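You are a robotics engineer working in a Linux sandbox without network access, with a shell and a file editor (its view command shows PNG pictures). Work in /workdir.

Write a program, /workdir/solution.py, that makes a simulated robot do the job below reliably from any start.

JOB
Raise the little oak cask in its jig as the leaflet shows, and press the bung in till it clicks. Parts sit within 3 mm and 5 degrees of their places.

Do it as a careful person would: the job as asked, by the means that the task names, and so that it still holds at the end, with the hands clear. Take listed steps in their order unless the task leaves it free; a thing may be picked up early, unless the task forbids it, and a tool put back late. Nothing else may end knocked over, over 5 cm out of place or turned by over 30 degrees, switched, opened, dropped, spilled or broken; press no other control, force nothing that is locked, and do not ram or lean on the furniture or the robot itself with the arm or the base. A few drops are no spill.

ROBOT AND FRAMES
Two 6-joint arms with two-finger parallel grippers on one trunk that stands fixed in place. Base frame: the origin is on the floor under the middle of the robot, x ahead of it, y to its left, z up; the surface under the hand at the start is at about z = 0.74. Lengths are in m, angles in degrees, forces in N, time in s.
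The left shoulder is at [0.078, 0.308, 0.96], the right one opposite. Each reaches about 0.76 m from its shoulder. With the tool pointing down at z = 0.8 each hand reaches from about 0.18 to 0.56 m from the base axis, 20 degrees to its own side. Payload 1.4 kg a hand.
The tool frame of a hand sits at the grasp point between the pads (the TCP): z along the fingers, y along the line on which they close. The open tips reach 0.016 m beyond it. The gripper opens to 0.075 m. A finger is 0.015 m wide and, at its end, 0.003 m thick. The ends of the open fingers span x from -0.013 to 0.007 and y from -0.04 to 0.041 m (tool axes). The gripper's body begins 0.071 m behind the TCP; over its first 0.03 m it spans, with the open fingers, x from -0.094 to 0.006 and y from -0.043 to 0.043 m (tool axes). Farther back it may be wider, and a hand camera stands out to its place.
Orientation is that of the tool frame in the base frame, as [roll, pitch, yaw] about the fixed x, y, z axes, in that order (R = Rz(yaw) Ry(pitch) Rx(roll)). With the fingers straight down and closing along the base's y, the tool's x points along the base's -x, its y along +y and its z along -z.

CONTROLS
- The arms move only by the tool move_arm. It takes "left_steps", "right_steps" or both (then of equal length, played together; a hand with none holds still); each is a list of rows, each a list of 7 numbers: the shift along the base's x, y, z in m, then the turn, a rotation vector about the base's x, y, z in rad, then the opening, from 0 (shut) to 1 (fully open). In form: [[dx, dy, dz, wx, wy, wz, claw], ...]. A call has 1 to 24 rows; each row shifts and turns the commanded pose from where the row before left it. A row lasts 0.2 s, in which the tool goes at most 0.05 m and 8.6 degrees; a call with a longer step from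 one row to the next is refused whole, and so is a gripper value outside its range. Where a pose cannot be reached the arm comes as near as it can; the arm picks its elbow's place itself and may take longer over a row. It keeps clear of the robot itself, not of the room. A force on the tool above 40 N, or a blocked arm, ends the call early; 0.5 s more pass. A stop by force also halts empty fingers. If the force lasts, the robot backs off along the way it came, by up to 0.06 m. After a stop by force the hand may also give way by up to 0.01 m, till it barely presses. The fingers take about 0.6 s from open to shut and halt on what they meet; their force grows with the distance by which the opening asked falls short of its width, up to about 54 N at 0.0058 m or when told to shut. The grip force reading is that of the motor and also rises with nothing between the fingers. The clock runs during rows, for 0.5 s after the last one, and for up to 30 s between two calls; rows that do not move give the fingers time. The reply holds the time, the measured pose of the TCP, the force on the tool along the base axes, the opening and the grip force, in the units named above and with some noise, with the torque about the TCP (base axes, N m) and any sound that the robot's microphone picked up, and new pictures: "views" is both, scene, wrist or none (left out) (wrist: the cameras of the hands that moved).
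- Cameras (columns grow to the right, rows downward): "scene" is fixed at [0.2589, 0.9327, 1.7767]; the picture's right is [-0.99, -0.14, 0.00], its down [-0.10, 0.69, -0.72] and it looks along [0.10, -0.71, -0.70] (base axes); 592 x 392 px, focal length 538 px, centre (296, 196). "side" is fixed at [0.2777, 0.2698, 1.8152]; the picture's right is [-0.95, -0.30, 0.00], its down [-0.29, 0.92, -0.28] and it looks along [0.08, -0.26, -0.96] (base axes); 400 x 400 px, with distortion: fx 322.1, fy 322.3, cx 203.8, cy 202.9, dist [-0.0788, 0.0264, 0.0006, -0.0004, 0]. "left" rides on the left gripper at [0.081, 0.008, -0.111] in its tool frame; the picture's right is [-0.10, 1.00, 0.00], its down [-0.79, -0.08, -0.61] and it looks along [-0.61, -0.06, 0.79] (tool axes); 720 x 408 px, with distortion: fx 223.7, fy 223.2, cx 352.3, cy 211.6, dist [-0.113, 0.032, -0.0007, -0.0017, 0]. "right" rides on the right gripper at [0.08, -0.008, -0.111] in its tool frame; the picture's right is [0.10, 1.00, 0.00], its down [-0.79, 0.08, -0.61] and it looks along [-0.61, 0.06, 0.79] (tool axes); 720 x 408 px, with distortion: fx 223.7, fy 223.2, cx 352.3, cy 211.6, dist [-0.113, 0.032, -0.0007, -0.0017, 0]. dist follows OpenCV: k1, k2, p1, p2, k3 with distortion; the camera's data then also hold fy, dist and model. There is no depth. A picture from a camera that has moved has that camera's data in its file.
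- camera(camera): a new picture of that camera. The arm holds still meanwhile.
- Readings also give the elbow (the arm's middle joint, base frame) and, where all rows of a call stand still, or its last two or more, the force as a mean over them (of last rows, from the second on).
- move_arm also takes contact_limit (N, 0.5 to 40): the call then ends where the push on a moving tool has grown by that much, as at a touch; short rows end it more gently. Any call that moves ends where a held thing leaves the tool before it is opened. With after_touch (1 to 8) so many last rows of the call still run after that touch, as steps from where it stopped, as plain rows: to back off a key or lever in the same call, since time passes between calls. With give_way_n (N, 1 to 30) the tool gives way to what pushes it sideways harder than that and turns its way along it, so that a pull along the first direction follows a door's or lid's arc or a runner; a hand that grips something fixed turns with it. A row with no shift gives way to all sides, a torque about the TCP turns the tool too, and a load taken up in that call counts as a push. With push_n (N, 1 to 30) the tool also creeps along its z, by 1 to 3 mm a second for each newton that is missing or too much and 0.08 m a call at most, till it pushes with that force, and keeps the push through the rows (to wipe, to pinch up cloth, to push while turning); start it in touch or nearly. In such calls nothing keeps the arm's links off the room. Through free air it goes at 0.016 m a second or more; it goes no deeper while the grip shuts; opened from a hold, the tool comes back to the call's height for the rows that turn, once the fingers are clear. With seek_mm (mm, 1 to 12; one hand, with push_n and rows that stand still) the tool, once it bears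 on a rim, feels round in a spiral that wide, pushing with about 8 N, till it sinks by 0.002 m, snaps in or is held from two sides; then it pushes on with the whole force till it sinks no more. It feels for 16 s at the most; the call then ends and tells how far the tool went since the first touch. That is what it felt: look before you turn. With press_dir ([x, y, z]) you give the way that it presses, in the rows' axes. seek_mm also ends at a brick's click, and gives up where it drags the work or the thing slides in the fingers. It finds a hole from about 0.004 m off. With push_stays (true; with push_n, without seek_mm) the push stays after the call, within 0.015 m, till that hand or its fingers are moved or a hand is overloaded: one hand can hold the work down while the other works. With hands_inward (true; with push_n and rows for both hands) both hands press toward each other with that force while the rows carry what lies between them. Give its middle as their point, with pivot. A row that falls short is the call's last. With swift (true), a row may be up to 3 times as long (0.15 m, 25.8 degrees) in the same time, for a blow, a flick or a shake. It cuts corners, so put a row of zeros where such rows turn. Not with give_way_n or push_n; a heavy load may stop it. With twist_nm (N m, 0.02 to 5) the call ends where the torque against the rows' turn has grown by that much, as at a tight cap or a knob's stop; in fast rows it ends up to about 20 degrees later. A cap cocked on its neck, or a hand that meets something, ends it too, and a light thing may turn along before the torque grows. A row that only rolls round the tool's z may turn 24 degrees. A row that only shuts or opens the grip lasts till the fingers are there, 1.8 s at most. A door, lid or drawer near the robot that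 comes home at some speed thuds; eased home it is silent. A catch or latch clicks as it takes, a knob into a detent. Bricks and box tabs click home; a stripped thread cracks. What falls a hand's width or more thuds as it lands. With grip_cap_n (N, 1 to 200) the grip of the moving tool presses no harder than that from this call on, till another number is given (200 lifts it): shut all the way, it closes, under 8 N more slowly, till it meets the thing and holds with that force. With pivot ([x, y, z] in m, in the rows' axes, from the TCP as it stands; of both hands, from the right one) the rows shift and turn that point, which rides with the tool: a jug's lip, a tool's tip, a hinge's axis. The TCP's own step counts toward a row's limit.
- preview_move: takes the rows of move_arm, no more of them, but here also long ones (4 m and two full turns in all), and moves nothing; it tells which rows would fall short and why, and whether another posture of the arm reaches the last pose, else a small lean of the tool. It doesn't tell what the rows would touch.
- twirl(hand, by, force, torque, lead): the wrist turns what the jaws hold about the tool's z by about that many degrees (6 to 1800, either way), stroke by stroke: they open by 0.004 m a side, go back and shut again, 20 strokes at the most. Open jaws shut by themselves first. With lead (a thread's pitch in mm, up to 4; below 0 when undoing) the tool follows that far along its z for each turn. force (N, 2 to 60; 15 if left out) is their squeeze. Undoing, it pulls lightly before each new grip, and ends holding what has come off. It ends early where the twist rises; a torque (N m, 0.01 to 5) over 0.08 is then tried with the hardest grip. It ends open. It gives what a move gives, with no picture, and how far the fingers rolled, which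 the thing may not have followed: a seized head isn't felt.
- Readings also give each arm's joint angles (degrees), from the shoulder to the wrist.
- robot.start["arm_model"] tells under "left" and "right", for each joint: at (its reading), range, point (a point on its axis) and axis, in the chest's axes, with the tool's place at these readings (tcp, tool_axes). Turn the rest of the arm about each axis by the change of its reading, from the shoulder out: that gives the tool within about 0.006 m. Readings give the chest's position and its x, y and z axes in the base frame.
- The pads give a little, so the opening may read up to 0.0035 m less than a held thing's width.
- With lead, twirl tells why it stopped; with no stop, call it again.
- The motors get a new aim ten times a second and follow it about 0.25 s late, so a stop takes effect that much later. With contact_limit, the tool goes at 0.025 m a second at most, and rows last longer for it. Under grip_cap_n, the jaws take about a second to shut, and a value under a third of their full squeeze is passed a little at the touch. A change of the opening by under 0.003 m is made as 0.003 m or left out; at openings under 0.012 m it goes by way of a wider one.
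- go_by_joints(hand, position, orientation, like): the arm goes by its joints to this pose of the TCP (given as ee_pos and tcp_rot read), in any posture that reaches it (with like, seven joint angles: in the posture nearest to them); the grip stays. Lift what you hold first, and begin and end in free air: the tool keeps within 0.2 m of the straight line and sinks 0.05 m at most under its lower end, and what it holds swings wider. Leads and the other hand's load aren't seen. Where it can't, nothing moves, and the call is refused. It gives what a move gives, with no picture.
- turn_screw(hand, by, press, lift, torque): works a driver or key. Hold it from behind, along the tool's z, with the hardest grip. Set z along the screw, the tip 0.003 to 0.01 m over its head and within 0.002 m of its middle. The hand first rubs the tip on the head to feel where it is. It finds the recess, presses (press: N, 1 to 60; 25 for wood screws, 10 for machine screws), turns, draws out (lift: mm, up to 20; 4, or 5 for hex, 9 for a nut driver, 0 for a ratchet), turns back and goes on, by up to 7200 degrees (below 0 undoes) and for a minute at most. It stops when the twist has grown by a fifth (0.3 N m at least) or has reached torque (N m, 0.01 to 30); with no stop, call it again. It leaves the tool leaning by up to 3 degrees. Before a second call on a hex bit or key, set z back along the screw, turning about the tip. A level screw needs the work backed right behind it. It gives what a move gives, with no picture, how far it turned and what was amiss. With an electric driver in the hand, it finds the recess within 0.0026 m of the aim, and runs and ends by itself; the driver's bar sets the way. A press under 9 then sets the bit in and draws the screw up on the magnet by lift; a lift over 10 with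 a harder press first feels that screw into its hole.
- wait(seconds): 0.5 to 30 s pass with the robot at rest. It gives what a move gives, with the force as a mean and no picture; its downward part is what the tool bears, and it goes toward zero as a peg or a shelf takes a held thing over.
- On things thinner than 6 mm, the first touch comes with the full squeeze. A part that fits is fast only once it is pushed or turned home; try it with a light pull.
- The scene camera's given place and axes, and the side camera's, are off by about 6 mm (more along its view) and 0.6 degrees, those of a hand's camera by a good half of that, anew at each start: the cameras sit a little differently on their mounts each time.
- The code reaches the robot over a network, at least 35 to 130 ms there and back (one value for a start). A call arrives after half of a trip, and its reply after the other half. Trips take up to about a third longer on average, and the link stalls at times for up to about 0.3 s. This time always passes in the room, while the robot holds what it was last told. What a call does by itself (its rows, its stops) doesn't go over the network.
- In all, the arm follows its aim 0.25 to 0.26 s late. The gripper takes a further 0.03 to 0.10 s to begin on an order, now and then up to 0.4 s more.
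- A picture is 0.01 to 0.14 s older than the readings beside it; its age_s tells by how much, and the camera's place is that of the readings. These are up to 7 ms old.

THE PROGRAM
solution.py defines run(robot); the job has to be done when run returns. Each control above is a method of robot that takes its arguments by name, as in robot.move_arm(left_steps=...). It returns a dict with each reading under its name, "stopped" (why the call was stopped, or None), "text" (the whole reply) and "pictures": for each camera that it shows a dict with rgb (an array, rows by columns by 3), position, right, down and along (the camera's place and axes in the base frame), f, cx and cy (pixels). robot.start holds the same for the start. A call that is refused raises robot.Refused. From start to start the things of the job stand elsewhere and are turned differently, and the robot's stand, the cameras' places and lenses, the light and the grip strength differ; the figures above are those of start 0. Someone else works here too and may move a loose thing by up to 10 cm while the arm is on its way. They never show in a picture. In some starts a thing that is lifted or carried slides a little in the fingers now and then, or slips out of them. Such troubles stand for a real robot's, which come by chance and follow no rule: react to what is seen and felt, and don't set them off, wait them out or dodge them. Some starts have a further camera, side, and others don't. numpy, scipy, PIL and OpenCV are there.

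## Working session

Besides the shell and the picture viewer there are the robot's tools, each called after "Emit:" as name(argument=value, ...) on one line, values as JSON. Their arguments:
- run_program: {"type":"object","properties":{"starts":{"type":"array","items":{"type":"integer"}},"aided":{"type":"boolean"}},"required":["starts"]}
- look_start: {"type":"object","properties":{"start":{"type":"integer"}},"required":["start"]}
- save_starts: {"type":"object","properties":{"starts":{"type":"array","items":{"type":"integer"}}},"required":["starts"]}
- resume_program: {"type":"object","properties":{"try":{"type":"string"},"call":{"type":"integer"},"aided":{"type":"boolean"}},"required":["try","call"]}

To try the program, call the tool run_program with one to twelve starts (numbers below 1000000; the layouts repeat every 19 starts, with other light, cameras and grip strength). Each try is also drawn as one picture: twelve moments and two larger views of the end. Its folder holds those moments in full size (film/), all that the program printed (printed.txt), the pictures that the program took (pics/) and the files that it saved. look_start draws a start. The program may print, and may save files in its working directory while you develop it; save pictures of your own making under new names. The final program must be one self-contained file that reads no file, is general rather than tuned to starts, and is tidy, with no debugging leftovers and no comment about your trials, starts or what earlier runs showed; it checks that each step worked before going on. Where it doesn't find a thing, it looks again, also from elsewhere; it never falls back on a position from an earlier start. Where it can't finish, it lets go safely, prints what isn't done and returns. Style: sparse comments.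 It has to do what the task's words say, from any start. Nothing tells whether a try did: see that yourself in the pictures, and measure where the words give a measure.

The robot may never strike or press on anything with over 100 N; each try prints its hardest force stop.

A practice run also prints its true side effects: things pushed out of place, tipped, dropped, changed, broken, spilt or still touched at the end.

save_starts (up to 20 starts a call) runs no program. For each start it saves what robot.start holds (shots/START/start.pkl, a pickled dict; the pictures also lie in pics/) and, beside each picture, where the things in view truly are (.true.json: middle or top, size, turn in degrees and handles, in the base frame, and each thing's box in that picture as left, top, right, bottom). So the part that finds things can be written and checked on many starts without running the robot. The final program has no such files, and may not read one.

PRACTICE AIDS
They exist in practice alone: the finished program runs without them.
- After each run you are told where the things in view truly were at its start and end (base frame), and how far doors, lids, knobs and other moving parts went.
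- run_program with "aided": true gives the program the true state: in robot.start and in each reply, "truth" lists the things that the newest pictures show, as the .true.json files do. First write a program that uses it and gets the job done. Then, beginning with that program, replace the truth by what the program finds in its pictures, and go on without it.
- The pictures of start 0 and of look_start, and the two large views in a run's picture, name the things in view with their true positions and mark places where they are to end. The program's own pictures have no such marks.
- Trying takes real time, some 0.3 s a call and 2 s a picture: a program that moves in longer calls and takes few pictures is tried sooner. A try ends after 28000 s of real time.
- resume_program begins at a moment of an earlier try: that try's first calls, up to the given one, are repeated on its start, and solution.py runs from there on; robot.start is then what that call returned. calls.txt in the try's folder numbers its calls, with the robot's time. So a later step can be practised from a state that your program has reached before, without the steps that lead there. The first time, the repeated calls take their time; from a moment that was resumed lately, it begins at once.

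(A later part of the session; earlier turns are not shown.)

```bash
cd /workdir; cat src/f_track.py src/g_hand.py src/h_room.py
```

```text
def at_origin(p):
    """Turns a shift and turn about the point p into the same motion about the origin."""
    A = np.eye(6)
    A[:3, 3:] = np.cross(p, np.eye(3)).T
    return A


def both(R):
    return np.kron(np.eye(2), R)


class Filter:
    """Everything that is estimated, as one vector with its covariance."""

    def __init__(self):
        self.x, self.P = np.zeros(0), np.zeros((0, 0))

    def add(self, sigma):
        n, k = len(self.x), len(sigma)
        self.x, self.P = np.pad(self.x, (0, k)), np.pad(self.P, (0, k))
        self.reset(slice(n, n + k), sigma)
        return slice(n, n + k)

    def reset(self, at, sigma, follows=0):
        """Begins some values anew; their errors may follow those of the others."""
        A = np.eye(len(self.x))
        A[at] = follows
        self.x[at], self.P = 0, A @ self.P @ A.T
        self.loosen(at, sigma)

    def loosen(self, at, sigma):
        self.P[at, at] += np.diag(np.square(sigma))

    def fade(self, at, keep, sigma):
        self.x[at] *= keep
        self.P[at] *= keep[:, None]
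        self.P[:, at] *= keep
        self.loosen(at, sigma * np.sqrt(1 - keep ** 2))


class Thing:
    """A part or fixture. Its pose is kept in the room's frame, or in the tool's while it is held."""

    def __init__(self, est, kind, T, sigma, mesh=None):
        self.est, self.kind, self.mesh = est, kind, mesh or MESH[kind]
        self.rest, self.holder, self.at = T, None, est.add(sigma)
        self.seen, self.shown, self.fitted = 0.0, 0, False

    @property
    def local(self):
        return nudge(self.rest, self.est.x[self.at])

    @property
    def T(self):
        return self.holder.tool() @ self.local if self.holder else self.local

    def put(self, T, sigma, holder=None, follows=None, level=False):
        """Sets the pose. Its error follows the given motion, but for a level thing's height and tilt."""
        frame, A = holder.tool() if holder else np.eye(4), 0
        if follows is not None:
            A = inv(at_origin(T[:3, 3]) @ both(frame[:3, :3])) @ (follows - holder.motion() if holder else follows)
            A[2:5] *= not level
        self.rest, self.holder = inv(frame) @ T, holder
        self.est.reset(self.at, sigma, A)

    def shake(self, sigma):
        """Allows for its having moved: about its origin, or while it is held about the pads and the tool's axes."""
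        B = at_origin(-self.local[:3, 3] * bool(self.holder)) * sigma
        self.est.P[self.at, self.at] += B @ B.T

    def motion(self):
        J = self.holder.motion() if self.holder else np.zeros((6, len(self.est.x)))
        J[:, self.at] = at_origin(self.T[:3, 3]) @ both(self.holder.tool()[:3, :3] if self.holder else np.eye(3))
        return J


class Fingers:
    kind = 'fingers'

    def __init__(self, hand):
        self.mesh, self.T, self.motion = hand_mesh(hand.width), hand.tool(), hand.motion


def pixel_gradient(lens, camera, points, T):
    """How far each edge point moves along its normal for a small motion of its body."""
    X = apply(T, points['X'])
    P = apply(inv(camera), X)
    uv = lens.pixels(P)
    G = np.stack([((lens.pixels(P + 1e-6 * e) - uv) * points['normal']).sum(1) for e in camera[:3, :3]], 1) / 1e-6
    return np.c_[G, np.cross(X, G)], ((uv - points['uv']) * points['normal']).sum(1)


def suit(tone, uv, normal, step, beside):
    return likeness(sample(tone, uv + beside * normal) - sample(tone, uv - beside * normal), step).mean(-1)


def hunt(picture, camera, mesh, start, half, step=0.003, few=50):
    """The best shift of a mesh on a level plane, up to half each way, and how well it suits the picture there."""
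    points = Scene(picture.lens, camera, [(mesh, start)]).outline(0)
    if len(points['X']) < 12:
        return 0.0, start
    points = select(points, np.linspace(0, len(points['X']) - 1, few).astype(int))
    span = np.arange(-half, half + step / 2, step)
    shifts = box(span, span, [0])
    X = apply(inv(camera) @ start, points['X']) + (shifts @ camera[:3, :3])[:, None]
    merit = suit(picture.tone, picture.lens.pixels(X.astype('f4')), points['normal'], points['step'], 2)
    return merit.max(), pose(shifts[merit.argmax()]) @ start


def search(est, hand, picture, things, others=()):
    """Moves the estimate, as far as the first thing's place is in doubt, to where the edges suit the picture best."""
    camera, rng = hand.camera(), np.random.default_rng(0)
    scene = Scene(picture.lens, camera, [(b.mesh, b.T) for b in list(things) + list(others)])
    motions = [thing.motion() - hand.camera_motion() for thing in things]
    w, U = np.linalg.eigh(motions[0] @ est.P @ motions[0].T)
    basis = est.P @ motions[0].T @ U / np.sqrt(w + 1e-12)
    found = []
    for i, (thing, J) in enumerate(zip(things, motions)):
        points = scene.outline(i, 4.0)
        X = apply(thing.T, points['X'])
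        shifts = [J[:3] @ b + np.cross(J[3:] @ b, X) for b in basis.T]
        found.append((apply(inv(camera), X), np.stack(shifts, 1) @ camera[:3, :3], points['normal'], points['step']))
    X, shifts, normal, step = map(np.concatenate, zip(*found))
    if len(X) < 10:
        return 0.0
    tries, width = np.zeros((1, 6)), 1.3
    for count, beside, few in ((3000, 4, 120), (1200, 3, 200), (600, 2, 300), (300, 1.5, 300)):
        k = slice(None, None, len(X) // few + 1)
        tries = np.r_[tries, tries[rng.integers(len(tries), size=count)] + width * rng.normal(size=(count, 6))]
        uv = picture.lens.pixels(X[k] + np.tensordot(tries, shifts[k], (1, 1)))
        tone = cv2.GaussianBlur(picture.tone, (0, 0), beside / 3)
        merit = suit(tone, uv, normal[k], step[k], beside) - 0.002 * (tries ** 2).sum(1)
        tries, width = tries[np.argsort(-merit)[:count // 60]], width * 0.35
    est.x = est.x + basis @ tries[0]
    return merit.max()


def align(est, hand, picture, things, others=(), rough=False):
    """Corrects the estimate so that the things' edges lie on the picture's; the others only hide them."""
    x0, P = est.x.copy(), est.P
    if rough:
        search(est, hand, picture, things, others)
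    for limit in (7, 4, 2.5, 2):
        bodies = list(things) + list(others)
        camera = hand.camera()
        scene = Scene(picture.lens, camera, [(b.mesh, b.T) for b in bodies])
        found, widest = [], 0
        for i, thing in enumerate(things):
            points = scene.outline(i)
            thing.points, thing.shown, thing.seen = points, len(points['X']), 0.0
            if thing.shown > 5:
                J = thing.motion() - hand.camera_motion()
                G = pixel_gradient(picture.lens, camera, points, thing.T)[0]
                doubt = np.sqrt(np.percentile(np.einsum('ni,ij,nj->n', G, J @ P @ J.T, G), 80))
                reach = min(limit, 2 + 2.5 * doubt)
                offset, suits = picture.edges(points, reach)
                thing.seen = np.average(np.minimum(2 * suits, 1) * (np.abs(offset) < 1.3), weights=points['border'] + 0.1)
                found.append((thing, J, G, offset, suits * np.where(points['lone'], 1, 0.3), reach))
        step, total = np.zeros(len(x0)), np.zeros_like(P)
        for scale in (0.7, 0.4, 0.3):
            total, pull = np.zeros_like(P), np.zeros(len(x0))
            for thing, J, G, offset, weight, reach in found:
                w = weight / (1 + ((offset - G @ (J @ step)) / (scale * reach)) ** 2) ** 2 / (0.5 + 0.15 * reach) ** 2
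                A = at_origin(thing.T[:3, 3]) * spread(0.12, 0.1)
                H = G.T @ (G * w[:, None])
                soften = inv(np.eye(6) + H @ A @ A.T)
                total += J.T @ soften @ H @ J
                pull += J.T @ soften @ G.T @ (w * offset)
            step = np.linalg.solve(np.eye(len(x0)) + P @ total, P @ pull + x0 - est.x)
        est.x = est.x + step
    after = np.linalg.solve(np.eye(len(x0)) + P @ total, P)
    est.P = (after + after.T) / 2
MASSES = np.array([1.0, 0.45, 0.4, 0.6])
SAG = np.array([0, 0.04, 0, 0.22, 0.18, 0])
LONGEST_TAP = np.array([1, 0.8, 0.9, 1, 1.2, 1.5])
SLOP = np.array([0.09, 0.07, 0.07, 0.1, 0.08, 0.1])


class Hand(Arm):
    """An arm whose true place is learnt from its camera: joint offsets, sag, its stand and the camera's seat."""

    def __init__(self, robot, name, est):
        super().__init__(robot, name)
        self.est, self.held = est, None
        self.mount = inv(self.aim) @ camera_pose(robot.start['pictures'][name])
        self.offset, self.sag, self.slop, self.stand, self.tip, self.seat = (est.add(np.array(sigma)) for sigma in (
            [0.6, 0.9, 0.6, 3, 1.5, 3], [0, 0.04, 0.06, 0.15, 0.12, 0], SLOP,
            spread([13, 4, 5], [0.3, 0.8, 0]), spread(1, 0), spread(2.6, 0.3)))
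        cube = apply(self.mount, box((-0.012, 0.012), (-0.012, 0.012), (-0.024, 0)))
        self.body = BODY + [Solid(cube)]

    def read(self, reply):
        before = self.motor
        super().read(reply)
        moved = np.maximum(np.abs(self.motor - before) - 0.1, 0)
        self.est.fade(self.slop, np.exp(-moved / 15 - moved.sum() / 60 - 0.01), SLOP)

    def torque(self, q):
        """Rough torque of the arm's own weight about each joint."""
        T, p, axes = self.chain.frames(q)
        wrist = apply(T, self.chain.wrist)
        middles = np.array([(p[2] + p[3]) / 2, (p[3] + wrist) / 2, wrist, apply(T, (-0.04, 0, -0.1))])
        carried = np.arange(6)[:, None] <= np.arange(2, 6)
        levers = ((middles - p[:, None]) * (MASSES * carried)[..., None]).sum(1)
        return (np.cross(levers, (0, 0, -9.81)) * axes).sum(1)

    def errors(self):
        """What is to be added to the joint angles, and the poses that go before and after the chain."""
        x, foot = self.est.x, pose(self.chain.point[0])
        angles = x[self.offset] + x[self.slop] + (SAG + x[self.sag]) * self.torque(self.q)
        return angles, foot @ twist(x[self.stand]) @ inv(foot), twist(x[self.tip])

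    def tool(self, q=None):
        angles, before, after = self.errors()
        return before @ self.chain.fk((self.q if q is None else q) + angles) @ after

    def solve(self, T):
        angles, before, after = self.errors()
        return self.chain.ik(inv(before) @ T @ inv(after)) - angles

    def camera(self):
        return self.tool() @ self.mount @ twist(self.est.x[self.seat])

    def motion(self):
        """How the tool moves with each estimated value."""
        J, T = np.zeros((6, len(self.est.x))), self.tool()
        angles, before, _ = self.errors()
        joints = at_origin(before[:3, 3]) @ both(before[:3, :3]) @ self.chain.jacobian(self.q + angles, np.zeros(3))
        J[:, self.offset], J[:, self.slop], J[:, self.sag] = joints, joints, joints * self.torque(self.q)
        J[:, self.stand], J[:, self.tip] = at_origin(self.chain.point[0]), at_origin(T[:3, 3]) @ both(T[:3, :3])
        return J

    def camera_motion(self):
        J, T = self.motion(), self.camera()
        J[:, self.seat] = at_origin(T[:3, 3]) @ both(T[:3, :3])
        return J

    def through(self, *poses, step=0.008, **options):
        """Goes along straight lines from pose to pose, in rows of about that length."""
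        path = []
        for a, b in zip((self.tool(),) + poses, poses):
            v = gap(a, b)
            path += list(self.solve(nudge(a, v * eased(int(max(norm(v[:3]) / step, norm(v[3:]) / 0.04)) + 2)[:, None])))
        if self.chain.margin(np.array(path)).min() < 0.3:
            raise Halted('a pose was out of reach')
        return self.follow(path, **options)

    def trim(self, goal, weights, at=np.eye(4), tries=7):
        """Taps the joints till the weighted miss of a frame that rides with the tool is below one.

        Returns the number of taps.
        """
        choices = (np.arange(1, 64)[:, None] >> np.arange(6)) & 1
        for taps in range(tries):
            miss = weights @ gap(self.tool() @ at, goal)
            J = weights @ self.chain.jacobian(self.q, (self.chain.fk(self.q) @ at)[:3, 3])
            A = J * choices[:, None]
            steps = np.linalg.solve(A.transpose(0, 2, 1) @ A + 0.2 * np.eye(6), (miss @ A)[..., None])[..., 0]
            scatter = choices * (SCATTER + 0.15 * np.abs(steps)) * norm(J, axis=0)
            left = norm(miss - steps @ J.T, axis=1)
            cost = np.where(left < 0.75 * norm(miss), left ** 2 + 0.5 * (scatter ** 2).sum(1), np.inf)
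            if norm(miss) < 1 or cost.min() == np.inf:
                return taps
            step = steps[cost.argmin()] * choices[cost.argmin()]
            self.tap(step / max(np.abs(step / LONGEST_TAP).max(), 1))
        return tries


def eased(count):
    t = np.linspace(0, 1, count + 1)[1:]
    return 0.5 * t + 0.5 * t * t * (3 - 2 * t)
class Solid:
    """A convex piece of the hand or of what it holds, in the tool's frame."""

    def __init__(self, points):
        hull = ConvexHull(points)
        self.corners = hull.points[hull.vertices]
        self.planes = np.unique(hull.equations.round(5), axis=0).astype('f4')
        self.middle = self.corners.mean(0)
        self.size = norm(self.corners - self.middle, axis=1).max()

    def distance(self, tools, points, far, floor):
        """How far it is from the floor and from the points at each pose of the tool; below zero it cuts them."""
        out = np.minimum((tools[:, 2, :3] @ self.corners.T).min(1) + tools[:, 2, 3] - floor, far)
        middle = tools[:, :3, :3] @ self.middle + tools[:, :3, 3]
        i, j = np.nonzero(cdist(middle, points) < self.size + far)
        local = np.einsum('nab,na->nb', tools[i, :3, :3], points[j] - tools[i, :3, 3])
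        np.minimum.at(out, i, (local @ self.planes[:, :3].T + self.planes[:, 3]).max(1))
        return out


def finger_solids(width, first=0):
    outline = finger_outline(width)
    return [Solid(outline[a:b].reshape(-1, 3) * (1, side, 1)) for a, b in [(0, 3), (2, 4), (3, 5)][first:]
            for side in (1, -1)]


BODY = [Solid(box(*np.array(spans) * MM)) for spans in [
    ((-94, 13), (-57, 57), (-105, -57)), ((-82, -6), (-40, 40), (-215, -105)), ((-10, 88), (-14, 14), (-127, -111))]]


def crust(things):
    """Points on the things, about 5 mm apart, for the hand to keep clear of."""
    points = np.vstack([apply(t.T, t.mesh.dots) for t in things] + [np.zeros((1, 3))])
    return points[points[:, 2] > TABLE_Z + 0.006]


def clearance(solids, tools, points, far=0.03, floor=TABLE_Z):
    tools = np.reshape(tools, (-1, 4, 4))
    return np.min([s.distance(tools, points, far, floor) for s in solids], 0)


def skeleton(chain, q):
    """Points along the forearm, the hand and its camera."""
    T, joints, _ = chain.frames(q)
    ends = [joints[..., 2, :], joints[..., 3, :]] + [T[..., :3, :3] @ p + T[..., :3, 3] for p in np.array(
        [(-0.044, 0, -0.19), (-0.044, 0, -0.08), (0, 0, -0.02), (0.05, 0, -0.118)])]
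    return np.stack([a + (b - a) * t for a, b in zip(ends, ends[1:]) for t in (0.25, 0.5, 0.75, 1)], -2)


def between(a, b, step):
    n = int(np.ceil(np.abs(b - a).max() / step)) + 1
    return a + (b - a) * np.linspace(0, 1, n + 1)[1:, None]
```

```bash
cd /workdir; cat src/i_bench.py src/j_move.py src/k_grip.py
```

```text
KIT = {'jig': 1, 'rack': 2, 'head': 1, 'bottom': 1, 'small hoop': 2, 'large hoop': 2, 'bung': 1}
LOOSE = ('head', 'bottom', 'small hoop', 'large hoop', 'bung')
YAWS = {'jig': range(-40, 50, 20), 'rack': (-3, 0, 3)}


def rib_turn(picture, camera, T):
    """The turn that lines the bottom up with the way its rib and grain run in the picture."""
    span = np.arange(-27, 28) * MM
    X = box(span, span, [0.026]).reshape(len(span), len(span), 3)
    gx, gy = np.gradient(sample(picture.tone, picture.lens.pixels(apply(inv(camera) @ T, X)))[..., 0])
    return np.angle(((gx + 1j * gy) ** 2)[norm(X[..., :2], axis=2) < 0.027].sum(), deg=True) / 2


def in_sight(picture, camera, thing):
    """Whether the thing lies in the picture and shows a fair part of its outline."""
    inside = picture.lens.inside(picture.lens.pixels(apply(inv(camera) @ thing.T, thing.mesh.dots)), 2)
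    alone = Scene(picture.lens, camera, [(thing.mesh, thing.T)]).outline(0)
    return inside.mean() > 0.8 and thing.shown > max(0.4 * len(alone['X']), 10)


class Failed(Exception):
    """The job cannot go on."""


class Setback(Exception):
    """A step has not worked out, but may be tried again."""


class Bench:
    """Both hands and all things on the table, as far as they are known."""

    def __init__(self, robot):
        self.est, self.things = Filter(), []
        self.left, self.right = Hand(robot, 'left', self.est), Hand(robot, 'right', self.est)

    def other(self, hand):
        return self.left if hand is self.right else self.right

    def all(self, kind):
        return [thing for thing in self.things if thing.kind == kind]

    def hiding(self, hand, things=()):
        return [Fingers(hand), Fingers(self.other(hand))] + [t for t in self.things if t not in things]

    def look(self, hand, rough=False):
        """Takes a picture and brings everything in it up to date."""
        picture = hand.photo()
        self.update(hand, picture, self.things, rough)
        return picture

    def watch(self, hand, *things):
        """Looks, allowing that these things, and what the hand holds, may have moved."""
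        things = [t for t in (hand.held,) + things if t]
        for thing in things:
            thing.shake(spread(0.15, 0.3) if thing.holder else spread([0.4, 0.4, 0.1], 0.3))
        picture = self.look(hand)
        for thing in things:
            if thing.seen < 0.65 and thing.shown > 15:
                self.regain(hand, picture, thing, spread([3, 0.7, 3], [2, 4, 2]) if thing.holder else spread(2, 3))
        return picture

    def regain(self, hand, picture, thing, sigma):
        """Takes it that a thing has moved by about that much, if this explains the picture better."""
        saved = self.est.x.copy(), self.est.P.copy(), thing.seen, thing.shown
        thing.shake(sigma)
        self.update(hand, picture, [thing], rough=True)
        if thing.seen < saved[2] + 0.1 or thing.shown < 0.6 * saved[3]:
            self.est.x, self.est.P, thing.seen, thing.shown = saved
        else:
            note('regained', thing.kind, saved[2], thing.seen, (self.est.x - saved[0])[thing.at] / spread(1, 1))

    def update(self, hand, picture, things, rough=False):
        align(self.est, hand, picture, things, self.hiding(hand, things), rough)

    def vacant(self, mesh, T):
        """Whether a thing could lie there, given the others on the table."""
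        own = ConvexHull(apply(T, mesh.dots)[:, :2])
        for other in self.things:
            if not other.holder:
                inside = (apply(other.T, other.mesh.dots)[:, :2] @ own.equations[:, :2].T + own.equations[:, 2]).max(1)
                if inside.min() < -0.012 or norm((other.T - T)[:2, 3]) < 0.04:
                    return False
        return True

    def find(self, hand, picture, kind, around, tiles):
        """Looks for a thing of that kind on the table near a place."""
        camera, mesh = hand.camera(), STOCKED if kind == 'rack' else MESH[kind]
        height = TABLE_Z + JIG_HEIGHT * (kind == 'jig')
        offsets = box(*[(np.arange(n) - (n - 1) / 2) * 0.11 for n in tiles], [0])
        found = [hunt(picture, camera, mesh, pose(np.r_[around, height] + offset, turn('z', yaw)), 0.055)
                 for offset in offsets for yaw in YAWS.get(kind, [0])]
        found = [T for merit, T in sorted(found, key=lambda f: -f[0]) if merit > 0.33 and self.vacant(mesh, T)]
        for T in found[:3]:
            yaws = range(-8, 9, 2) if kind in YAWS else [rib_turn(picture, camera, T) if kind == 'bottom' else 0]
            T = max((hunt(picture, camera, mesh, T @ pose(R=turn('z', yaw)), 0.004, 0.001, 200) for yaw in yaws),
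                    key=lambda f: f[0])[1]
            options = [('long rack', PITCH / 2), ('long rack', -PITCH / 2), ('short rack', 0)]
            for name, shift in options if kind == 'rack' else [(kind, 0)]:
                saved = self.est.x.copy(), self.est.P.copy()
                new = self.suppose(name, T @ pose((0, shift, 0)))
                self.update(hand, picture, new + self.things)
                in_view = all(in_sight(picture, hand.camera(), t) for t in new)
                if in_view and min(t.seen for t in new) > (0.45 if kind == 'rack' else 0.6):
                    self.things += new
                    return True
                self.est.x, self.est.P = saved
                if not in_view:
                    break
        return False

    def suppose(self, kind, T):
        things = [Thing(self.est, kind, T, spread([40, 40, 0], [0, 0, 5]))]
        for slot in SLOTS.get(kind, []):
            things.append(Thing(self.est, 'stave', T @ slot, np.zeros(6)))
            things[-1].put(T @ slot, spread([1, 1, 0.2], [0.3, 0.6, 2]), follows=things[0].motion())
        return things

    def missing(self):
        return [kind for kind, count in KIT.items() if sum(kind in t.kind for t in self.things) < count]

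    def scan(self, hand, picture, y):
        """Adds the parts of the kit that a picture shows."""
        align(self.est, hand, picture, [Fingers(hand)], rough=True)
        if self.things:
            self.update(hand, picture, self.things, rough=True)
            self.things = [t for t in self.things if t.kind not in LOOSE or t.fitted or t.seen > 0.3
                           or not in_sight(picture, hand.camera(), t)]
        for kind in self.missing():
            while kind in self.missing() and self.find(hand, picture, kind, (0.47, y), (4, 3)):
                pass
            if not self.things:
                return
ROOM = 0.018


def grasp(top, yaw, lean, depth):
    """Tool pose with the pads centred on the point top and reaching that far below it."""
    outline = finger_outline(0)
    corners = np.r_[outline[2::-1, 0], outline[:3, 1]] @ downward(0, lean).T
    edge = np.vstack([np.linspace(a, b, 30) for a, b in zip(corners, corners[1:])])
    level = edge[:, 2].min() + depth
    touching = edge[edge[:, 2] <= level, 0]
    return pose(top, turn('z', yaw)) @ pose((-(touching.min() + touching.max()) / 2, 0, -level), downward(0, lean))


class Mover(Bench):
    """Plans and makes the moves through free air."""

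    def obstacles(self, but=None):
        return crust([t for t in self.things if t is not but and not t.holder])

    def strain(self, hand, tools, width, points, tight=0.005):
        """How awkward each tool pose is: near the end of the arm's reach or near things. Infinite if it cannot be."""
        shape, tools = tools.shape[:-2], tools.reshape(-1, 4, 4)
        q = hand.solve(tools)
        slack = np.nan_to_num([(hand.chain.margin(q) - 2) / 10, (q[:, 2] - 26) / 20, (78 - abs(q[:, 4] - 90)) / 25,
                               q[:, 0] * 0 + 1, q[:, 0] * 0 + 1], nan=-1)
        ok = slack.min(0) > 0
        if ok.any():
            slack[3, ok] = clearance(finger_solids(width), tools[ok], points, tight) / tight
            slack[4, ok] = (clearance(hand.body, tools[ok], points, 0.02) - 0.004) / 0.014
        cost = (np.maximum(1 - slack, 0) ** 2).sum(0) + 0.05 * ((q[:, 4] - 90) ** 2 + 0.3 * q[:, 5] ** 2) / 50 ** 2
        return np.where(slack.min(0) > 0, cost, np.inf).reshape(shape)

    def route(self, hand, goal):
        """Postures to pass through so that the hand and its load keep clear of everything."""
        solids = hand.body + finger_solids(max(hand.width, hand.opening))
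        if hand.held:
            solids.append(Solid(apply(hand.held.local, hand.held.mesh.dots)))
        points, other = self.obstacles(), self.other(hand)
        bones, ends, rng = skeleton(other.chain, other.q), np.array([hand.q, goal]), np.random.default_rng(0)

        def room(path):
            apart = cdist(skeleton(hand.chain, path).reshape(-1, 3), bones).reshape(len(path), -1).min(1)
            return np.minimum(clearance(solids, hand.tool(path), points, ROOM + 0.002, TABLE_Z + 0.022), apart - 0.11)

        def free(a, b, wanted):
            path = between(a, b, 1.5)
            need = (at_ends - 0.002 + 0.0007 * np.abs(path[:, None] - ends).max(2)).min(1)
            return (room(path) > np.minimum(need, wanted)).all()

        def exits(q, wanted):
            moves = rng.uniform(-1, 1, (300, 6)) * [0.09, 0.08, 0.08, 0.25, 0.25, 0.25] + [-0.06, 0, 0.07, 0, 0, 0]
            tools = nudge(hand.tool(q), moves * rng.uniform(0.15, 1.5, (300, 1)))
            near = hand.solve(tools)
            near = np.r_[[q], near[(hand.chain.margin(near) > 3) & (near[:, 2] > 26) & (tools[:, 0, 3] > 0.24)][:90]]
            return near[room(near) > wanted][:30]

        at_ends = room(ends)
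        for wanted in ROOM, 0.7 * ROOM, 0.45 * ROOM:
            if free(*ends, wanted):
                return ends
            nodes = np.vstack([ends] + [exits(q, wanted) for q in ends])
            length, tried = cdist(*[nodes * [2, 2, 1.5, 1, 1, 0.5]] * 2) + 8, np.eye(len(nodes), dtype=bool)
            for _ in range(400):
                way, before = [1], dijkstra(length, indices=0, return_predecessors=True)[1]
                while way[0] > 0:
                    way.insert(0, before[way[0]])
                if way[0] < 0:
                    break
                for a, b in zip(way, way[1:]):
                    if not (tried[a, b] or free(nodes[a], nodes[b], wanted)):
                        length[a, b] = length[b, a] = np.inf
                        break
                    tried[a, b] = True
                else:
                    return nodes[way]
        raise Halted('no clear way')

    def travel(self, hand, T, **options):
        goal = hand.solve(T)
        if hand.chain.margin(goal) < 1:
            raise Halted('a pose was out of reach')
        way, path = self.route(hand, goal), []
        for a, b in zip(way, way[1:]):
            if np.abs(b - a).max() > 0:
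                length = norm(np.diff(hand.tool(between(a, b, 3))[:, :3, 3], axis=0), axis=1).sum()
                path += list(a + (b - a) * eased(int(max(length / 0.028, np.abs(b - a).max() / 5.5)) + 3)[:, None])
        if path:
            hand.follow(path, learn=True, **options)

    def park(self, hand):
        shoulder = hand.chain.point[0]
        T = pose(shoulder + (0.25, 0.4 * shoulder[1], 0.1), downward(60 * shoulder[1], 12))
        if norm(gap(hand.tool(), T)[:3]) > 0.05:
            self.travel(hand, T, rest=0)

    def view(self, hand, at, distance, heading=0, elevation=60):
        """Goes to where the hand's camera has a clear sight of a point, from about that direction."""
        options = box(range(-90, 91, 10), range(35, 86, 5), (12, 20, 28), np.array([0.85, 1, 1.15]) * distance)
        tools = np.array([pose(at - d * downward(h, 90 - e)[:, 2], downward(h, 90 - e - up)) for h, e, up, d in options])
        tools = tools @ pose(-hand.mount[:3, 3])
        wanted = (((options - (heading, elevation, 20, distance)) / (60, 25, 25, 0.4 * distance)) ** 2).sum(1)
        cost = wanted + self.strain(hand, tools, OPEN, self.obstacles(), 0.025)
        self.travel(hand, tools[cost.argmin()])

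    def inspect(self, hand, x, y, distance, turn_by, elevation):
        self.view(hand, np.array([x, y, TABLE_Z]), distance, turn_by + 90 * (y - hand.chain.point[0, 1]), elevation)
        self.scan(hand, hand.photo(), y)

    def survey(self, thorough=True):
        """Looks the table over till the whole kit is found, from other sides where the first looks do not do."""
        for hand in self.left, self.right:
            self.park(hand)
        for turn_by, elevation, x in (0, 62, 0.45), (20, 72, 0.5), (-20, 60, 0.4), (0, 80, 0.58):
            for hand, places in (self.right, (-0.06, -0.26, -0.44)), (self.left, (0.02, 0.18, 0.33)):
                for y in places:
                    if thorough or self.missing():
                        self.inspect(hand, x, y, 0.42, turn_by, elevation)
                self.park(hand)
            thorough = False
        if self.missing():
            raise Failed('could not find: ' + ', '.join(self.missing()))

    def seek(self, hand, thing):
        """Finds a thing again that is no longer where it was."""
        self.things.remove(thing)
        for turn_by, elevation in (0, 68), (25, 60), (-25, 75):
            if self.missing():
                self.inspect(hand, *thing.T[:2, 3], 0.36, turn_by, elevation)
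        if self.missing():
            self.survey(False)
class Ways:
    """Ways out of a seat: for each, a few poses of the thing from seated to free, and its drawback."""

    def __init__(self, poses, drawback=0):
        self.poses, self.drawback = np.array(poses), np.zeros(len(poses)) + drawback


def level_ways(yaws, *heights):
    return Ways([[pose((0, 0, h * MM), turn('z', yaw)) for h in (0,) + heights] for yaw in yaws])


def within(T, shift_mm, turn_deg):
    """Weights that make a miss of the given size along the axes of T count as one."""
    return both(T[:3, :3].T) / spread(shift_mm, turn_deg)[:, None]


def offset(seat, T):
    """Shift in mm and turn in degrees of a pose against its seat, along the seat's axes."""
    return gap(np.eye(4), inv(seat) @ T) / spread(1, 1)


class Hold:
    """How a kind of thing is held: the possible tool poses on it, the opening to come with, and the squeeze."""

    def __init__(self, grips, drawback, opening, width, force, leeway=1.5):
        self.grips, self.drawback = np.array(grips), np.array(drawback)
        self.opening, self.width, self.force, self.leeway = opening * MM, width * MM, force, leeway


class Handler(Mover):
    """Takes things up and sets them down."""

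    def effort(self, hand, seat, ways, grips, opening, points):
        """For each grip, the strain of the best of the ways, and which way that is."""
        cost = self.strain(hand, (seat @ ways.poses)[:, :, None] @ grips, opening, points).max(1)
        cost += ways.drawback[:, None]
        return cost.min(0), cost.argmin(0)

    def settle(self, hand, goal, tolerance, things, rounds=3):
        """Looks and trims till the held thing, or else the tool, is at goal()."""
        for turns in range(rounds + 1):
            self.watch(hand, *things)
            if turns == rounds or not hand.trim(goal(), tolerance, hand.held.local if hand.held else np.eye(4)):
                return

    def take(self, hand, thing, way, grip, hold):
        """Grips a thing and lifts it along a way."""
        def goal():
            return thing.T @ way[0] @ grip

        hand.opening = hold.opening
        self.travel(hand, thing.T @ way[-1] @ grip)
        self.watch(hand, thing)
        for height, tolerance in (0.017, [3, 3, 5]), (0, [1.5, 1.5, hold.leeway]):
            if thing.seen < 0.4:
                hand.through(raised(goal(), 0.05))
                self.seek(hand, thing)
                raise Setback('it has been moved')
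            hand.through(raised(goal(), height))
            self.settle(hand, lambda: raised(goal(), height), within(thing.T, tolerance, 2), [thing], 2)
        seat, miss = thing.T, offset(hand.tool(), goal()) * [1, 0, 1, 0, 1, 0]
        hand.relax()
        hand.fingers(0, grip_cap_n=hold.force)
        hand.fingers(0)
        note('grip', thing.kind, miss, hand.width)
        if abs(hand.width - hold.width) > 0.0035:
            raise Failed('not held')
        hand.held = thing
        thing.put(hand.tool() @ twist(miss * spread(1, 1)) @ inv(grip), np.zeros(6), hand)
        thing.shake(spread([1.5, 0.7, 1], [1.5, 1.5, 2]))
        for T in seat @ way[1:] @ inv(thing.local):
            hand.through(T)
            if norm(gap(hand.tool(), T)[:3]) > 0.012:
                raise Failed('jammed')
        self.check(hand, hold)

    def check(self, hand, hold):
        thing = hand.held
        thing.shake(spread(0.5, 1))
        self.watch(hand)
        note('held', thing.kind, thing.seen, thing.shown, hand.width, gap(np.eye(4), inv(thing.local)) / spread(1, 1))
        if abs(hand.width - hold.width) > 0.0035 or thing.seen < 0.4:
            raise Failed('lost')

    def release(self, hand, opening, drop, sigma):
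        """Lets go of the held thing, which is to fall by about that much."""
        thing = hand.held
        hand.relax()
        hand.fingers(opening)
        T, motion = raised(thing.T, -drop), thing.motion()
        hand.held = None
        thing.put(T, sigma, follows=motion)
```

```bash
cd /workdir; cat src/l_job.py exp/devrun.py see.py mk.py dev.py t7.py; cat exp/show.py
```

```text
AROUND = range(0, 360, 10)
RECESS = 0.004
ORDER = [20, 60, 340, 300, 260, 100, 220, 140, 180]


def pinch(radius, height, depth):
    options = box((90, -90), range(10, 51, 5))
    return Hold([grasp((radius * MM, 0, height * MM), side, lean, depth * MM) for side, lean in options],
                0.1 * ((options[:, 1] - 25) / 20) ** 2, 22, 1, 54)


def across(top, depth, opening, width, force, leans, sides=(90, -90)):
    options = box(sides, leans)
    return Hold([grasp(np.array(top) * MM, side, lean, depth * MM) for side, lean in options],
                0.1 * ((options[:, 1] - 25) / 20) ** 2, opening, width, force)


LOW = {'small hoop': pinch(53, 16, 12), 'large hoop': pinch(58, 14, 10.5),
       'bottom': across((0, 0, 34), 11, 75, 63, 30, range(10, 51, 5), (0, 180))}
STAVE = across((-0.6, 0, 140), 13, 28, 8.7, 40, range(20, 55, 3))


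def rack_ways():
    """A stave jams if it leans in the rack before it has risen."""
    tilts = np.array([(-1.5, -1, 0), (-1.2, 1, 6), (-0.6, 2.5, 12)])
    return Ways([[pose((0, 0, h * MM), turn('y', tilt)) for h, tilt in zip((0, 22, 55), row)] for row in tilts],
                [0, 0.1, 0.4])


def in_ring(out, along, up, roll=0, tilt=0):
    """A stave's pose against its slot, in mm and degrees."""
    swing = pose((-RING, 0, 0), turn('z', np.degrees(along * MM / RING)))
    return swing @ pose((RING + out * MM, 0, up * MM), turn('xy', (-roll, tilt)))


def neighbours(azimuth):
    """Whether the slots on either side are filled before this one."""
    return [(azimuth + step) % 360 in ORDER[:ORDER.index(azimuth)] for step in (-40, 40)]


def slot_ways(azimuth):
    """Ways into a slot of the ring, keeping away from the neighbours that stand by then."""
    right, left = neighbours(azimuth)
    away, last = right - left, right and left
    sides = [-1, 0, 1] if not (right or left) else sorted({0, away})
    rolls = sorted({(s * a + 0.4 * away, s * b) for s in sides for a, b in ((0, 0), (0, 7), (2, 10), (4, 14), (6, 16))})
    tilts = [(0.3, 3), (0.3, 7)] if last else [(0, 0), (0, 6), (-1.5, -4)] + [(-3, -9)] * (not away)
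    poses, drawback = [], []
    for (roll, high_roll), (tilt, high_tilt) in product(rolls, tilts):
        roll -= away * 0.36 * min(tilt, 0)
        poses.append([in_ring(0, 0, 5, roll, tilt),
                      in_ring(1 if last else -1, 3 * away, 24, roll + 0.15 * (high_roll - roll), tilt + last),
                      in_ring(4 if last else -2, 9 * away, 62, high_roll, high_tilt)])
        drawback.append((roll / 6) ** 2 + (tilt / 4) ** 2 + (abs(high_roll) + abs(high_tilt)) / 150)
    return Ways(poses, drawback)


class Cooper(Handler):
    def __init__(self, robot):
        super().__init__(robot)
        self.fitted, self.ring = {}, {}

    @property
    def jig(self):
        return self.all('jig')[0]

    def spare(self, kind):
        used = list(self.fitted.values()) + list(self.ring.values())
        return [thing for thing in self.all(kind) if thing not in used]

    def fetch(self, things, hold, ways_out, seat, ways_in, bias):
        """Chooses a thing, a hand and a grip that suit both the taking and the placing, and takes the thing up."""
        plans = []
        for hand in self.left, self.right:
            placing = self.effort(hand, seat, ways_in, hold.grips, hold.opening, self.obstacles())[0] + hold.drawback
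            grips = hold.grips[np.isfinite(placing)]
            for thing in things if len(grips) else []:
                taking, ways = self.effort(hand, thing.T, ways_out, grips, hold.opening, self.obstacles(thing))
                cost = taking + placing[np.isfinite(placing)] + bias(hand, thing)
                plans.append((cost.min(), hand, thing, ways_out.poses[ways[cost.argmin()]], grips[cost.argmin()]))
        cost, hand, thing, way, grip = min(plans, key=lambda plan: plan[0], default=[np.inf] * 5)
        if cost == np.inf:
            raise Failed('no way to take a part to its place')
        note('plan', cost, hand.name, thing.kind, thing.T[:3, 3], 'lean', np.degrees(np.arccos(-grip[2, 2])), offset(np.eye(4), way[0]))
        self.park(self.other(hand))
        self.take(hand, thing, way, grip, hold)
        return hand

    def bring(self, hand, hold, seat, ways):
        """Carries the held thing to the mouth of the best way into its seat, and returns that way."""
        thing, way = hand.held, None
        for _ in range(3):
            cost, best = self.effort(hand, seat(), ways, inv(thing.local)[None], hold.opening, self.obstacles())
            if way is not None and cost > 0.7 * self.effort(
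                    hand, seat(), Ways([way]), inv(thing.local)[None], hold.opening, self.obstacles())[0] - 0.3:
                break
            way = ways.poses[best[0]]
            note('way', cost, *[offset(np.eye(4), T) for T in way], hand.solve(seat() @ way @ inv(thing.local))[:, 2])
            self.travel(hand, seat() @ way[-1] @ inv(thing.local))
            self.check(hand, hold)
        return way

    def lay(self, name, kind, height, yaws, stairs, tolerance):
        """Lays a hoop or the bottom in the jig."""
        def seat():
            return self.jig.T @ pose((0, 0, height))

        hold, ways = LOW[kind], level_ways(yaws, *stairs[-2::-1])
        hand = self.fetch(self.spare(kind), hold, level_ways(yaws, 45), seat(), ways, lambda h, t: h is self.right)
        thing = hand.held
        way = self.bring(hand, hold, seat, ways)
        for T in way[-2:0:-1]:
            hand.through(seat() @ T @ inv(thing.local))
            self.watch(hand)
            note('over', offset(seat() @ way[0], thing.T))
        for up in stairs[-2] - 2, stairs[-1]:
            self.settle(hand, lambda: seat() @ raised(way[0], up * MM), within(seat(), [tolerance, tolerance, 1.5], 1.2), [])
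            note('stair', up, offset(seat() @ way[0], thing.T))
        self.release(hand, hold.opening, offset(seat(), thing.T)[2] * MM, spread(0.7, 1))
        hand.through(raised(hand.tool(), 0.03 + stairs[0] * MM / 2))
        self.watch(hand, thing)
        note('laid', thing.seen, offset(seat() @ way[0], thing.T))
        self.fitted[name], thing.fitted = thing, True

    def slot(self, azimuth):
        return self.jig.T @ pose(polar(RING, azimuth), turn('z', azimuth))

    def prospects(self, azimuth):
        """For each spare stave, how hard the later slots are to fill with the others."""
        staves, later = self.spare('stave'), ORDER[ORDER.index(azimuth) + 1:]
        cost, points = np.full((len(later), len(staves)), 3.0), crust([self.jig])
        for hand in self.left, self.right:
            taking = np.array([self.effort(hand, t.T, rack_ways(), STAVE.grips, 0.02, points)[0] for t in staves])
            for row, slot in zip(cost, later):
                placing = self.effort(hand, self.slot(slot), slot_ways(slot), STAVE.grips, 0.02, points)[0]
                row[:] = np.minimum(row, (taking + placing).min(1))
        others = (np.delete(cost, k, 1) for k in range(len(staves)))
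        return {t: rest[linear_sum_assignment(rest)].sum() for t, rest in zip(staves, others)}

    def stand(self, azimuth):
        def seat():
            return self.slot(azimuth)

        def groove():
            hoop, bottom = (offset(seat(), t.T)[0] + RING / MM for t in floor)
            return seat() @ in_ring(min((hoop + bottom) / 2 + 0.2, hoop + 0.5), -0.2 * wrap(azimuth) / 40, 0)

        floor = [self.fitted[name] for name in ('foot hoop', 'bottom')]
        near = list(self.fitted.values()) + [t for a, t in self.ring.items() if abs(wrap(a - azimuth)) == 40]
        ways, prospects, away = slot_ways(azimuth), self.prospects(azimuth), -np.diff(np.array(neighbours(azimuth), int))[0]
        hand = self.fetch(self.spare('stave'), STAVE, rack_ways(), seat(), ways, lambda h, t: prospects[t])
        thing = hand.held
        way = self.bring(hand, STAVE, seat, ways)
        hand.through(groove() @ way[1] @ inv(thing.local))
        self.watch(hand, *near)
        note('over', offset(groove(), thing.T), offset(seat(), groove())[:2])
        for up, along, rounds in (15, 0.8, 3), (7, 0.8, 1), (0, 0, 2):
            self.settle(hand, lambda: groove() @ in_ring(0, along * away, up) @ way[0],
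                        within(seat(), [0.5, 0.7, 1.5], [1, 0.8, 1.5]), near, rounds)
            note('stair', up, offset(groove(), thing.T), thing.seen, offset(self.jig.T, floor[1].T)[:5])
        if offset(seat(), thing.T)[2] > 12:
            raise Failed('stuck')
        self.release(hand, STAVE.opening, offset(seat(), thing.T)[2] * MM, spread([0.5, 0.5, 1], 2))
        hand.through(raised(hand.tool(), 0.022))
        self.watch(hand, thing, *near)
        note('stood', azimuth, thing.seen, offset(seat(), thing.T))
        self.ring[azimuth], thing.fitted = thing, True

    def attempt(self, step, *arguments):
        for _ in range(4):
            try:
                return step(*arguments)
            except Setback as trouble:
                note('setback', str(trouble))
        raise Failed('too many setbacks')

    def steps(self):
        yield self.survey, ()
        yield self.attempt, (self.lay, 'foot hoop', 'small hoop', 0, AROUND, (62, 30, 10, 2), 0.5)
        yield self.attempt, (self.lay, 'bottom', 'bottom', -RECESS, (0, 180), (35, 10, 2), 0.5)
        yield self.attempt, (self.lay, 'waist hoop', 'large hoop', LEDGE, AROUND, (30, 10, 2), 0.5)
        for azimuth in ORDER:
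            yield self.attempt, (self.stand, azimuth)
import pickle,time,sys,types,traceback,os
np.set_printoptions(precision=1,suppress=True,linewidth=250)
LOG=[];NOTE=[];SHOTS=[];BASE=[0]
RESUME=None;UNTIL=99
def note(*a):
    NOTE.append((BASE[0]+len(LOG),)+a);open('notes.txt','a').write(' '.join([str(BASE[0]+len(LOG))]+['%.4g'%v if isinstance(v,float) else str(v) for v in a])+'\n')
def logged(robot):
    def wrap_(f):
        def g(**k):
            r=f(**k);LOG.append((k,{a:b for a,b in r.items() if a not in('pictures','text')}));return r
        return g
    robot.move_arm=wrap_(robot.move_arm)
_update=Bench.update
def update(self,hand,picture,things,rough=False):
    _update(self,hand,picture,things,rough)
    SHOTS.append((BASE[0]+len(LOG),hand.name,hand.camera(),hand.tool(),hand.width,[(t.kind,t.T,t.seen,t.shown,bool(t.holder)) for t in things]))
Bench.update=update
_tap=Arm.tap;TAPS=[]
def tap(self,change):
    q,m=self.q,self.motor;_tap(self,change);TAPS.append((BASE[0]+len(LOG),self.name,q,change,self.q-q,self.motor-m))
Arm.tap=tap
class Un(pickle.Unpickler):
    def find_class(s,m,n): return globals()[n] if n in globals() and m.split('.')[0] not in('numpy','builtins','scipy') else super().find_class(m,n)
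    def persistent_load(s,k): return s.robot if k=='robot' else s.robot.start if k=='reply' else MESH[k]
def save(job,robot,name):
    if not hasattr(sys.modules.get(__name__),'Cooper'): sys.modules[__name__]=types.SimpleNamespace(**globals())
    class P(pickle.Pickler):
        def persistent_id(s,o):
            if o is robot: return 'robot'
            if o is job.left.reply or o is job.right.reply: return 'reply'
            if isinstance(o,Mesh): return next((k for k,m in MESH.items() if m is o),None)
    P(open(name,'wb')).dump((BASE[0]+len(LOG),job))
def run(robot):
    logged(robot);first=0
    if RESUME:
        u=Un(open(f'/workdir/runs/{RESUME[0]}/state{RESUME[1]}.pkl','rb'));u.robot=robot;BASE[0],job=u.load();first=RESUME[1]
    else: job=Cooper(robot)
    try:
        for k,(f,a) in enumerate(job.steps()):
            if first<=k<UNTIL:
                save(job,robot,f'state{k}.pkl');note('STEP',k,a[1:2],round(time.process_time()));f(*a)
            elif k==UNTIL: save(job,robot,f'state{k}.pkl');note('STEP',k)
    except Exception as e:
        save(job,robot,'state99.pkl');note('FAIL',repr(e),[(f.name,f.lineno) for f in traceback.extract_tb(e.__traceback__)][1:]);print(k,repr(e))
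    finally: pickle.dump((SHOTS,LOG,NOTE),open('log.pkl','wb'));pickle.dump(TAPS,open('taps.pkl','wb'))
# see.py run calls [focus kind[:dz] | -] [f] [cols] [nodraw]
from zv import *
class Un(pickle.Unpickler):
    robot=None
    def find_class(s,m,n): return globals()[n] if n in globals() and m.split('.')[0] not in('numpy','builtins','scipy') else super().find_class(m,n)
    def persistent_load(s,k): return None if k in('robot','reply') else MESH[k]
def folder(r): return glob.glob(f'runs/{r}*')[0]
def state(r,k): return Un(open(f'{folder(r)}/state{k}.pkl','rb')).load()[1]
def shots(r):
    S,L,N=pickle.load(open(folder(r)+'/log.pkl','rb'));return {s[0]:s for s in S},L,N
def picture(r,n,h,S):
    fs=sorted(glob.glob(f'{folder(r)}/pics/*_{h}.png'));fs=[f for f in fs if '/000_' not in f];ns=[k for k in S if S[k][1]==h];return pic(fs[len(fs)-len(ns)+ns.index(n)])
def bodies(s):
    th=[]
    for k,T,*_ in s[5]: th.append(Still(MESH[k],T));th[-1].kind=k
    f=Still(hand_mesh(s[4]),s[3]);f.kind='fingers';return th+[f]
if __name__=='__main__':
    a=sys.argv+[None]*5;r=a[1];S,L,N=shots(r);ims=[];cols=int(a[5] or 3)
    for n in eval('['+a[2]+']'):
        n=max(k for k in S if k<=n);s=S[n];p=picture(r,n,s[1],S);th=bodies(s)
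        if a[3] in(None,'-'):
            sc=Scene(Lens(p),s[2],[(t.mesh,t.T) for t in th])
            for i,t in enumerate(th): t.points=sc.outline(i)
            im=overlay(p,th[:-1],1.0)
        else:
            k,_,d=a[3].partition(':');T=s[3] if k=='tool' else next(t[1] for t in s[5] if t[4]) if k=='held' else min((t[1] for t in s[5] if t[0].startswith(k)),key=lambda T:norm((T-s[3])[:3,3]))
            d=eval(d or '0');im=zoomed(p,s[2],th,apply(T,np.array(d if np.ndim(d) else (0,0,d))*MM),float(a[4] or 700),draw=not a[6])
        cv2.putText(im,str(n),(4,16),0,.6,(0,255,0),2);ims.append(im)
    grid(ims,cols)
import sys,glob
# mk.py letters extra files...
fs=[f for f in sorted(glob.glob('src/*.py')) if f[4] in sys.argv[1]]+sys.argv[2:]
open('solution.py','w').write('\n\n'.join(open(f).read() for f in fs))
import glob,pickle,time,json,sys,os
def _load(*names):
    for f in sorted(glob.glob('/workdir/src/*.py')):
        if os.path.basename(f)[0] in names: exec(compile(open(f).read(),f,'exec'),globals())
_load(*os.environ.get('PARTS','abcdefghijklmnopqrs'))
np.set_printoptions(precision=3,suppress=True,linewidth=200)
def load(i): return pickle.load(open(f'/workdir/shots/{i}/start.pkl','rb'))
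def truth(i): return json.load(open(f'/workdir/shots/{i}/pics/000_scene.true.json'))['things']
def pic(path):
    p=json.load(open(path.replace('.png','.json'))); p['rgb']=cv2.imread(path)[...,::-1].copy(); return p
def chest(s): return pose(s['chest position'],Rot.from_matrix(np.array(s['chest axes']).T).as_matrix())
def note(*a): print(*a)
from world import *
np.set_printoptions(precision=1)
class Dry(Cooper):
    def park(s,h): pass
    def take(s,hand,thing,way,grip,hold): s.plan=(hand,thing,way,grip)
def note(*a): print(*['%.2f'%v if isinstance(v,float) else (v*1e3 if isinstance(v,np.ndarray) and len(v)==3 else v) for v in a])
import dev;dev.note=note
for dx,j4,j6 in eval(sys.argv[1]):
    print('=====',dx);b=make(0,Dry,dx=dx,j4=j4,j6=j6)
    for f,a in list(b.steps())[1:]:
        t=time.time();f,a=a[0],a[1:]
        if f==b.lay:
            name,kind,height,yaws,st=a[:5];seat=b.jig.T@pose((0,0,height));ways=level_ways(yaws,*st[-2::-1]);hold=LOW[kind]
            b.fetch(b.spare(kind),hold,level_ways(yaws,45),seat,ways,lambda h,t:h is b.right);b.fitted[name]=b.plan[1]
        else:
            az=a[0];seat=b.slot(az);hold=STAVE;ways=slot_ways(az);pr=b.prospects(az)
            try: b.fetch(b.spare('stave'),STAVE,rack_ways(),seat,ways,lambda h,t:pr[t]-min(pr.values()))
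            except Failed: print('FAILED',az);continue
            b.ring[az]=b.plan[1]
        hand,thing,way,grip=b.plan;c,k=b.effort(hand,seat,ways,grip[None],hold.opening,b.obstacles(thing));w=ways.poses[k[0]]
        print('   ->',a[0],c,[offset(np.eye(4),T)[3:].round(0).tolist() for T in w],hand.solve(seat@w@grip)[:,2].round(0),hand.solve(thing.T@way@grip)[:,2].round(0),round(time.time()-t,1))
        thing.put(seat@(w[0] if f==b.lay else np.eye(4)),np.zeros(6))
HEAD = across((0, 0, 29), 11, 60, 38.4, 30, range(15, 46, 5))
BUNG = across((0, 0, 28), 10, 50, 26.5, 15, range(20, 46, 5))
def _obstacles(self, but=None):
    pts = crust([t for t in self.things if t is not but and not t.holder])
    h = getattr(self, 'shower', None)
    if h:
        pts = np.vstack([pts, apply(h.held.T, h.held.mesh.dots), apply(h.tool(), hand_mesh(h.width).dots)] + [apply(h.tool(), s.corners) for s in h.body])
    return pts
Cooper.obstacles = _obstacles
def show(self, kind, hold, views):
    things = self.spare(kind)
    if kind == 'stave':
        ways, out = level_ways(AROUND, 1, 2), rack_ways()
        things = [t for t in things if 0.1 < t.T[1, 3] < 0.27]
    else:
        ways = out = level_ways((0, 180) if kind == 'bottom' else AROUND, 20, 45)
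        ways = level_ways(AROUND, 1, 2)
    seat = pose((0.36, 0, 0.88 if kind == 'stave' else 0.93))
    try: hand = self.fetch(things, hold, out, seat, ways, lambda h, t: 0)
    except Failed:
        self.survey(); hand = self.fetch(self.spare(kind), hold, out, seat, ways, lambda h, t: 0)
    thing, eye = hand.held, self.other(hand)
    home = raised(hand.tool(), -0.055 if kind == 'stave' else -0.043)
    grip = inv(thing.local)
    toward = np.array([0.5, -1 if hand is self.left else 1, 0])
    T = max((seat @ w[0] @ grip for w in ways.poses), key=lambda T: T[:3, 2] @ toward)
    self.travel(hand, T)
    self.holding(hand, hold)
    self.shower = hand
    rng = np.random.default_rng(1)
    for point, radius, dist, elev, heading in views:
        tools, cost, ats = [], [], []
        for _ in range(2500):
            h = rng.uniform(-30, 130) * (1 if eye is self.right else -1)
            e, up, d = elev + rng.normal() * 1.0, rng.uniform(0, 26), dist * rng.uniform(1, 1.5)
            at = apply(thing.T, np.array(point) * MM) - polar(radius * MM, h)
            z = downward(h, 90 - e)[:, 2]
            Tt = pose(at - d * MM * z, downward(h, 90 - e) @ turn('zy', [rng.uniform(-110, 110), 0]) @ turn('y', 37 - up)) @ pose(-eye.mount[:3, 3])
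            own = np.degrees(np.arctan2(*thing.T[1::-1, 0]))
            tools.append(Tt); ats.append(at)
            cost.append(4 * (d / dist - 1) + (0 if heading is None else (min(abs(wrap(h - own - a)) for a in heading) / 12) ** 2))
        tools = np.array(tools)
        cost = np.array(cost) + self.strain(eye, tools, OPEN, self.obstacles(), 0.02)
        q = np.nan_to_num(eye.solve(tools))
        apart = cdist(skeleton(eye.chain, q).reshape(-1, 3), skeleton(hand.chain, hand.q)).reshape(len(q), -1).min(1)
        cost[(apart < 0.04) | (clearance(eye.body + finger_solids(OPEN), tools, self.obstacles()) < 0.014)] = np.inf
        note('n',np.isfinite(cost).sum())
        for k in np.argsort(cost)[:2]:
            if cost[k] == np.inf: note('noview'); break
            try: self.travel(eye, tools[k])
            except Halted as e: note('halted', str(e)); continue
            picture = eye.photo()
            SHOTS.append((BASE[0] + len(LOG), eye.name, eye.camera(), hand.tool(), hand.width, [(thing.kind, thing.T, 1, 100, True)]))
            note('view', kind, cost[k], norm(eye.camera()[:3, 3] - ats[k]) * 1000, elev)
            break
    self.park(eye)
    self.shower = None
    self.travel(hand, raised(home, 0.06))
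    hand.through(home)
    self.release(hand, hold.opening, spread(2, 2))
    hand.through(raised(hand.tool(), 0.05))
    self.look(hand)
def steps(self):
    yield self.survey, ()
    S = lambda *a: show(self, *a)
    yield S, ('bottom', LOW['bottom'], [((0, 0, 14), 0, 85, 0, None), ((0, 0, 12), 42, 45, -20, None), ((0, 0, 18), 42, 45, 35, None)])
    yield S, ('head', HEAD, [((0, 0, 6), 0, 90, 0, None), ((0, 0, 0), 20, 65, -25, None)])
    yield S, ('bung', BUNG, [((0, 0, 10), 0, 50, 0, None), ((0, 0, 5), 0, 50, -20, None)])
    for kind in 'small hoop', 'large hoop':
        yield S, (kind, LOW[kind], [((0, 0, 7), 0, 100, 0, None), ((0, 0, 14), 56, 50, 60, None), ((0, 0, 0), 56, 45, -30, None)])
    yield S, ('stave', STAVE, [((0, 0, 20), 0, 55, 0, (90, -90)), ((0, 0, 20), 0, 55, 0, (0, 180, 45, -45, 135, -135)), ((0, 0, 70), 0, 90, 0, (90, -90)), ((0, 0, 0), 0, 50, -30, None)])
Cooper.steps = steps
```

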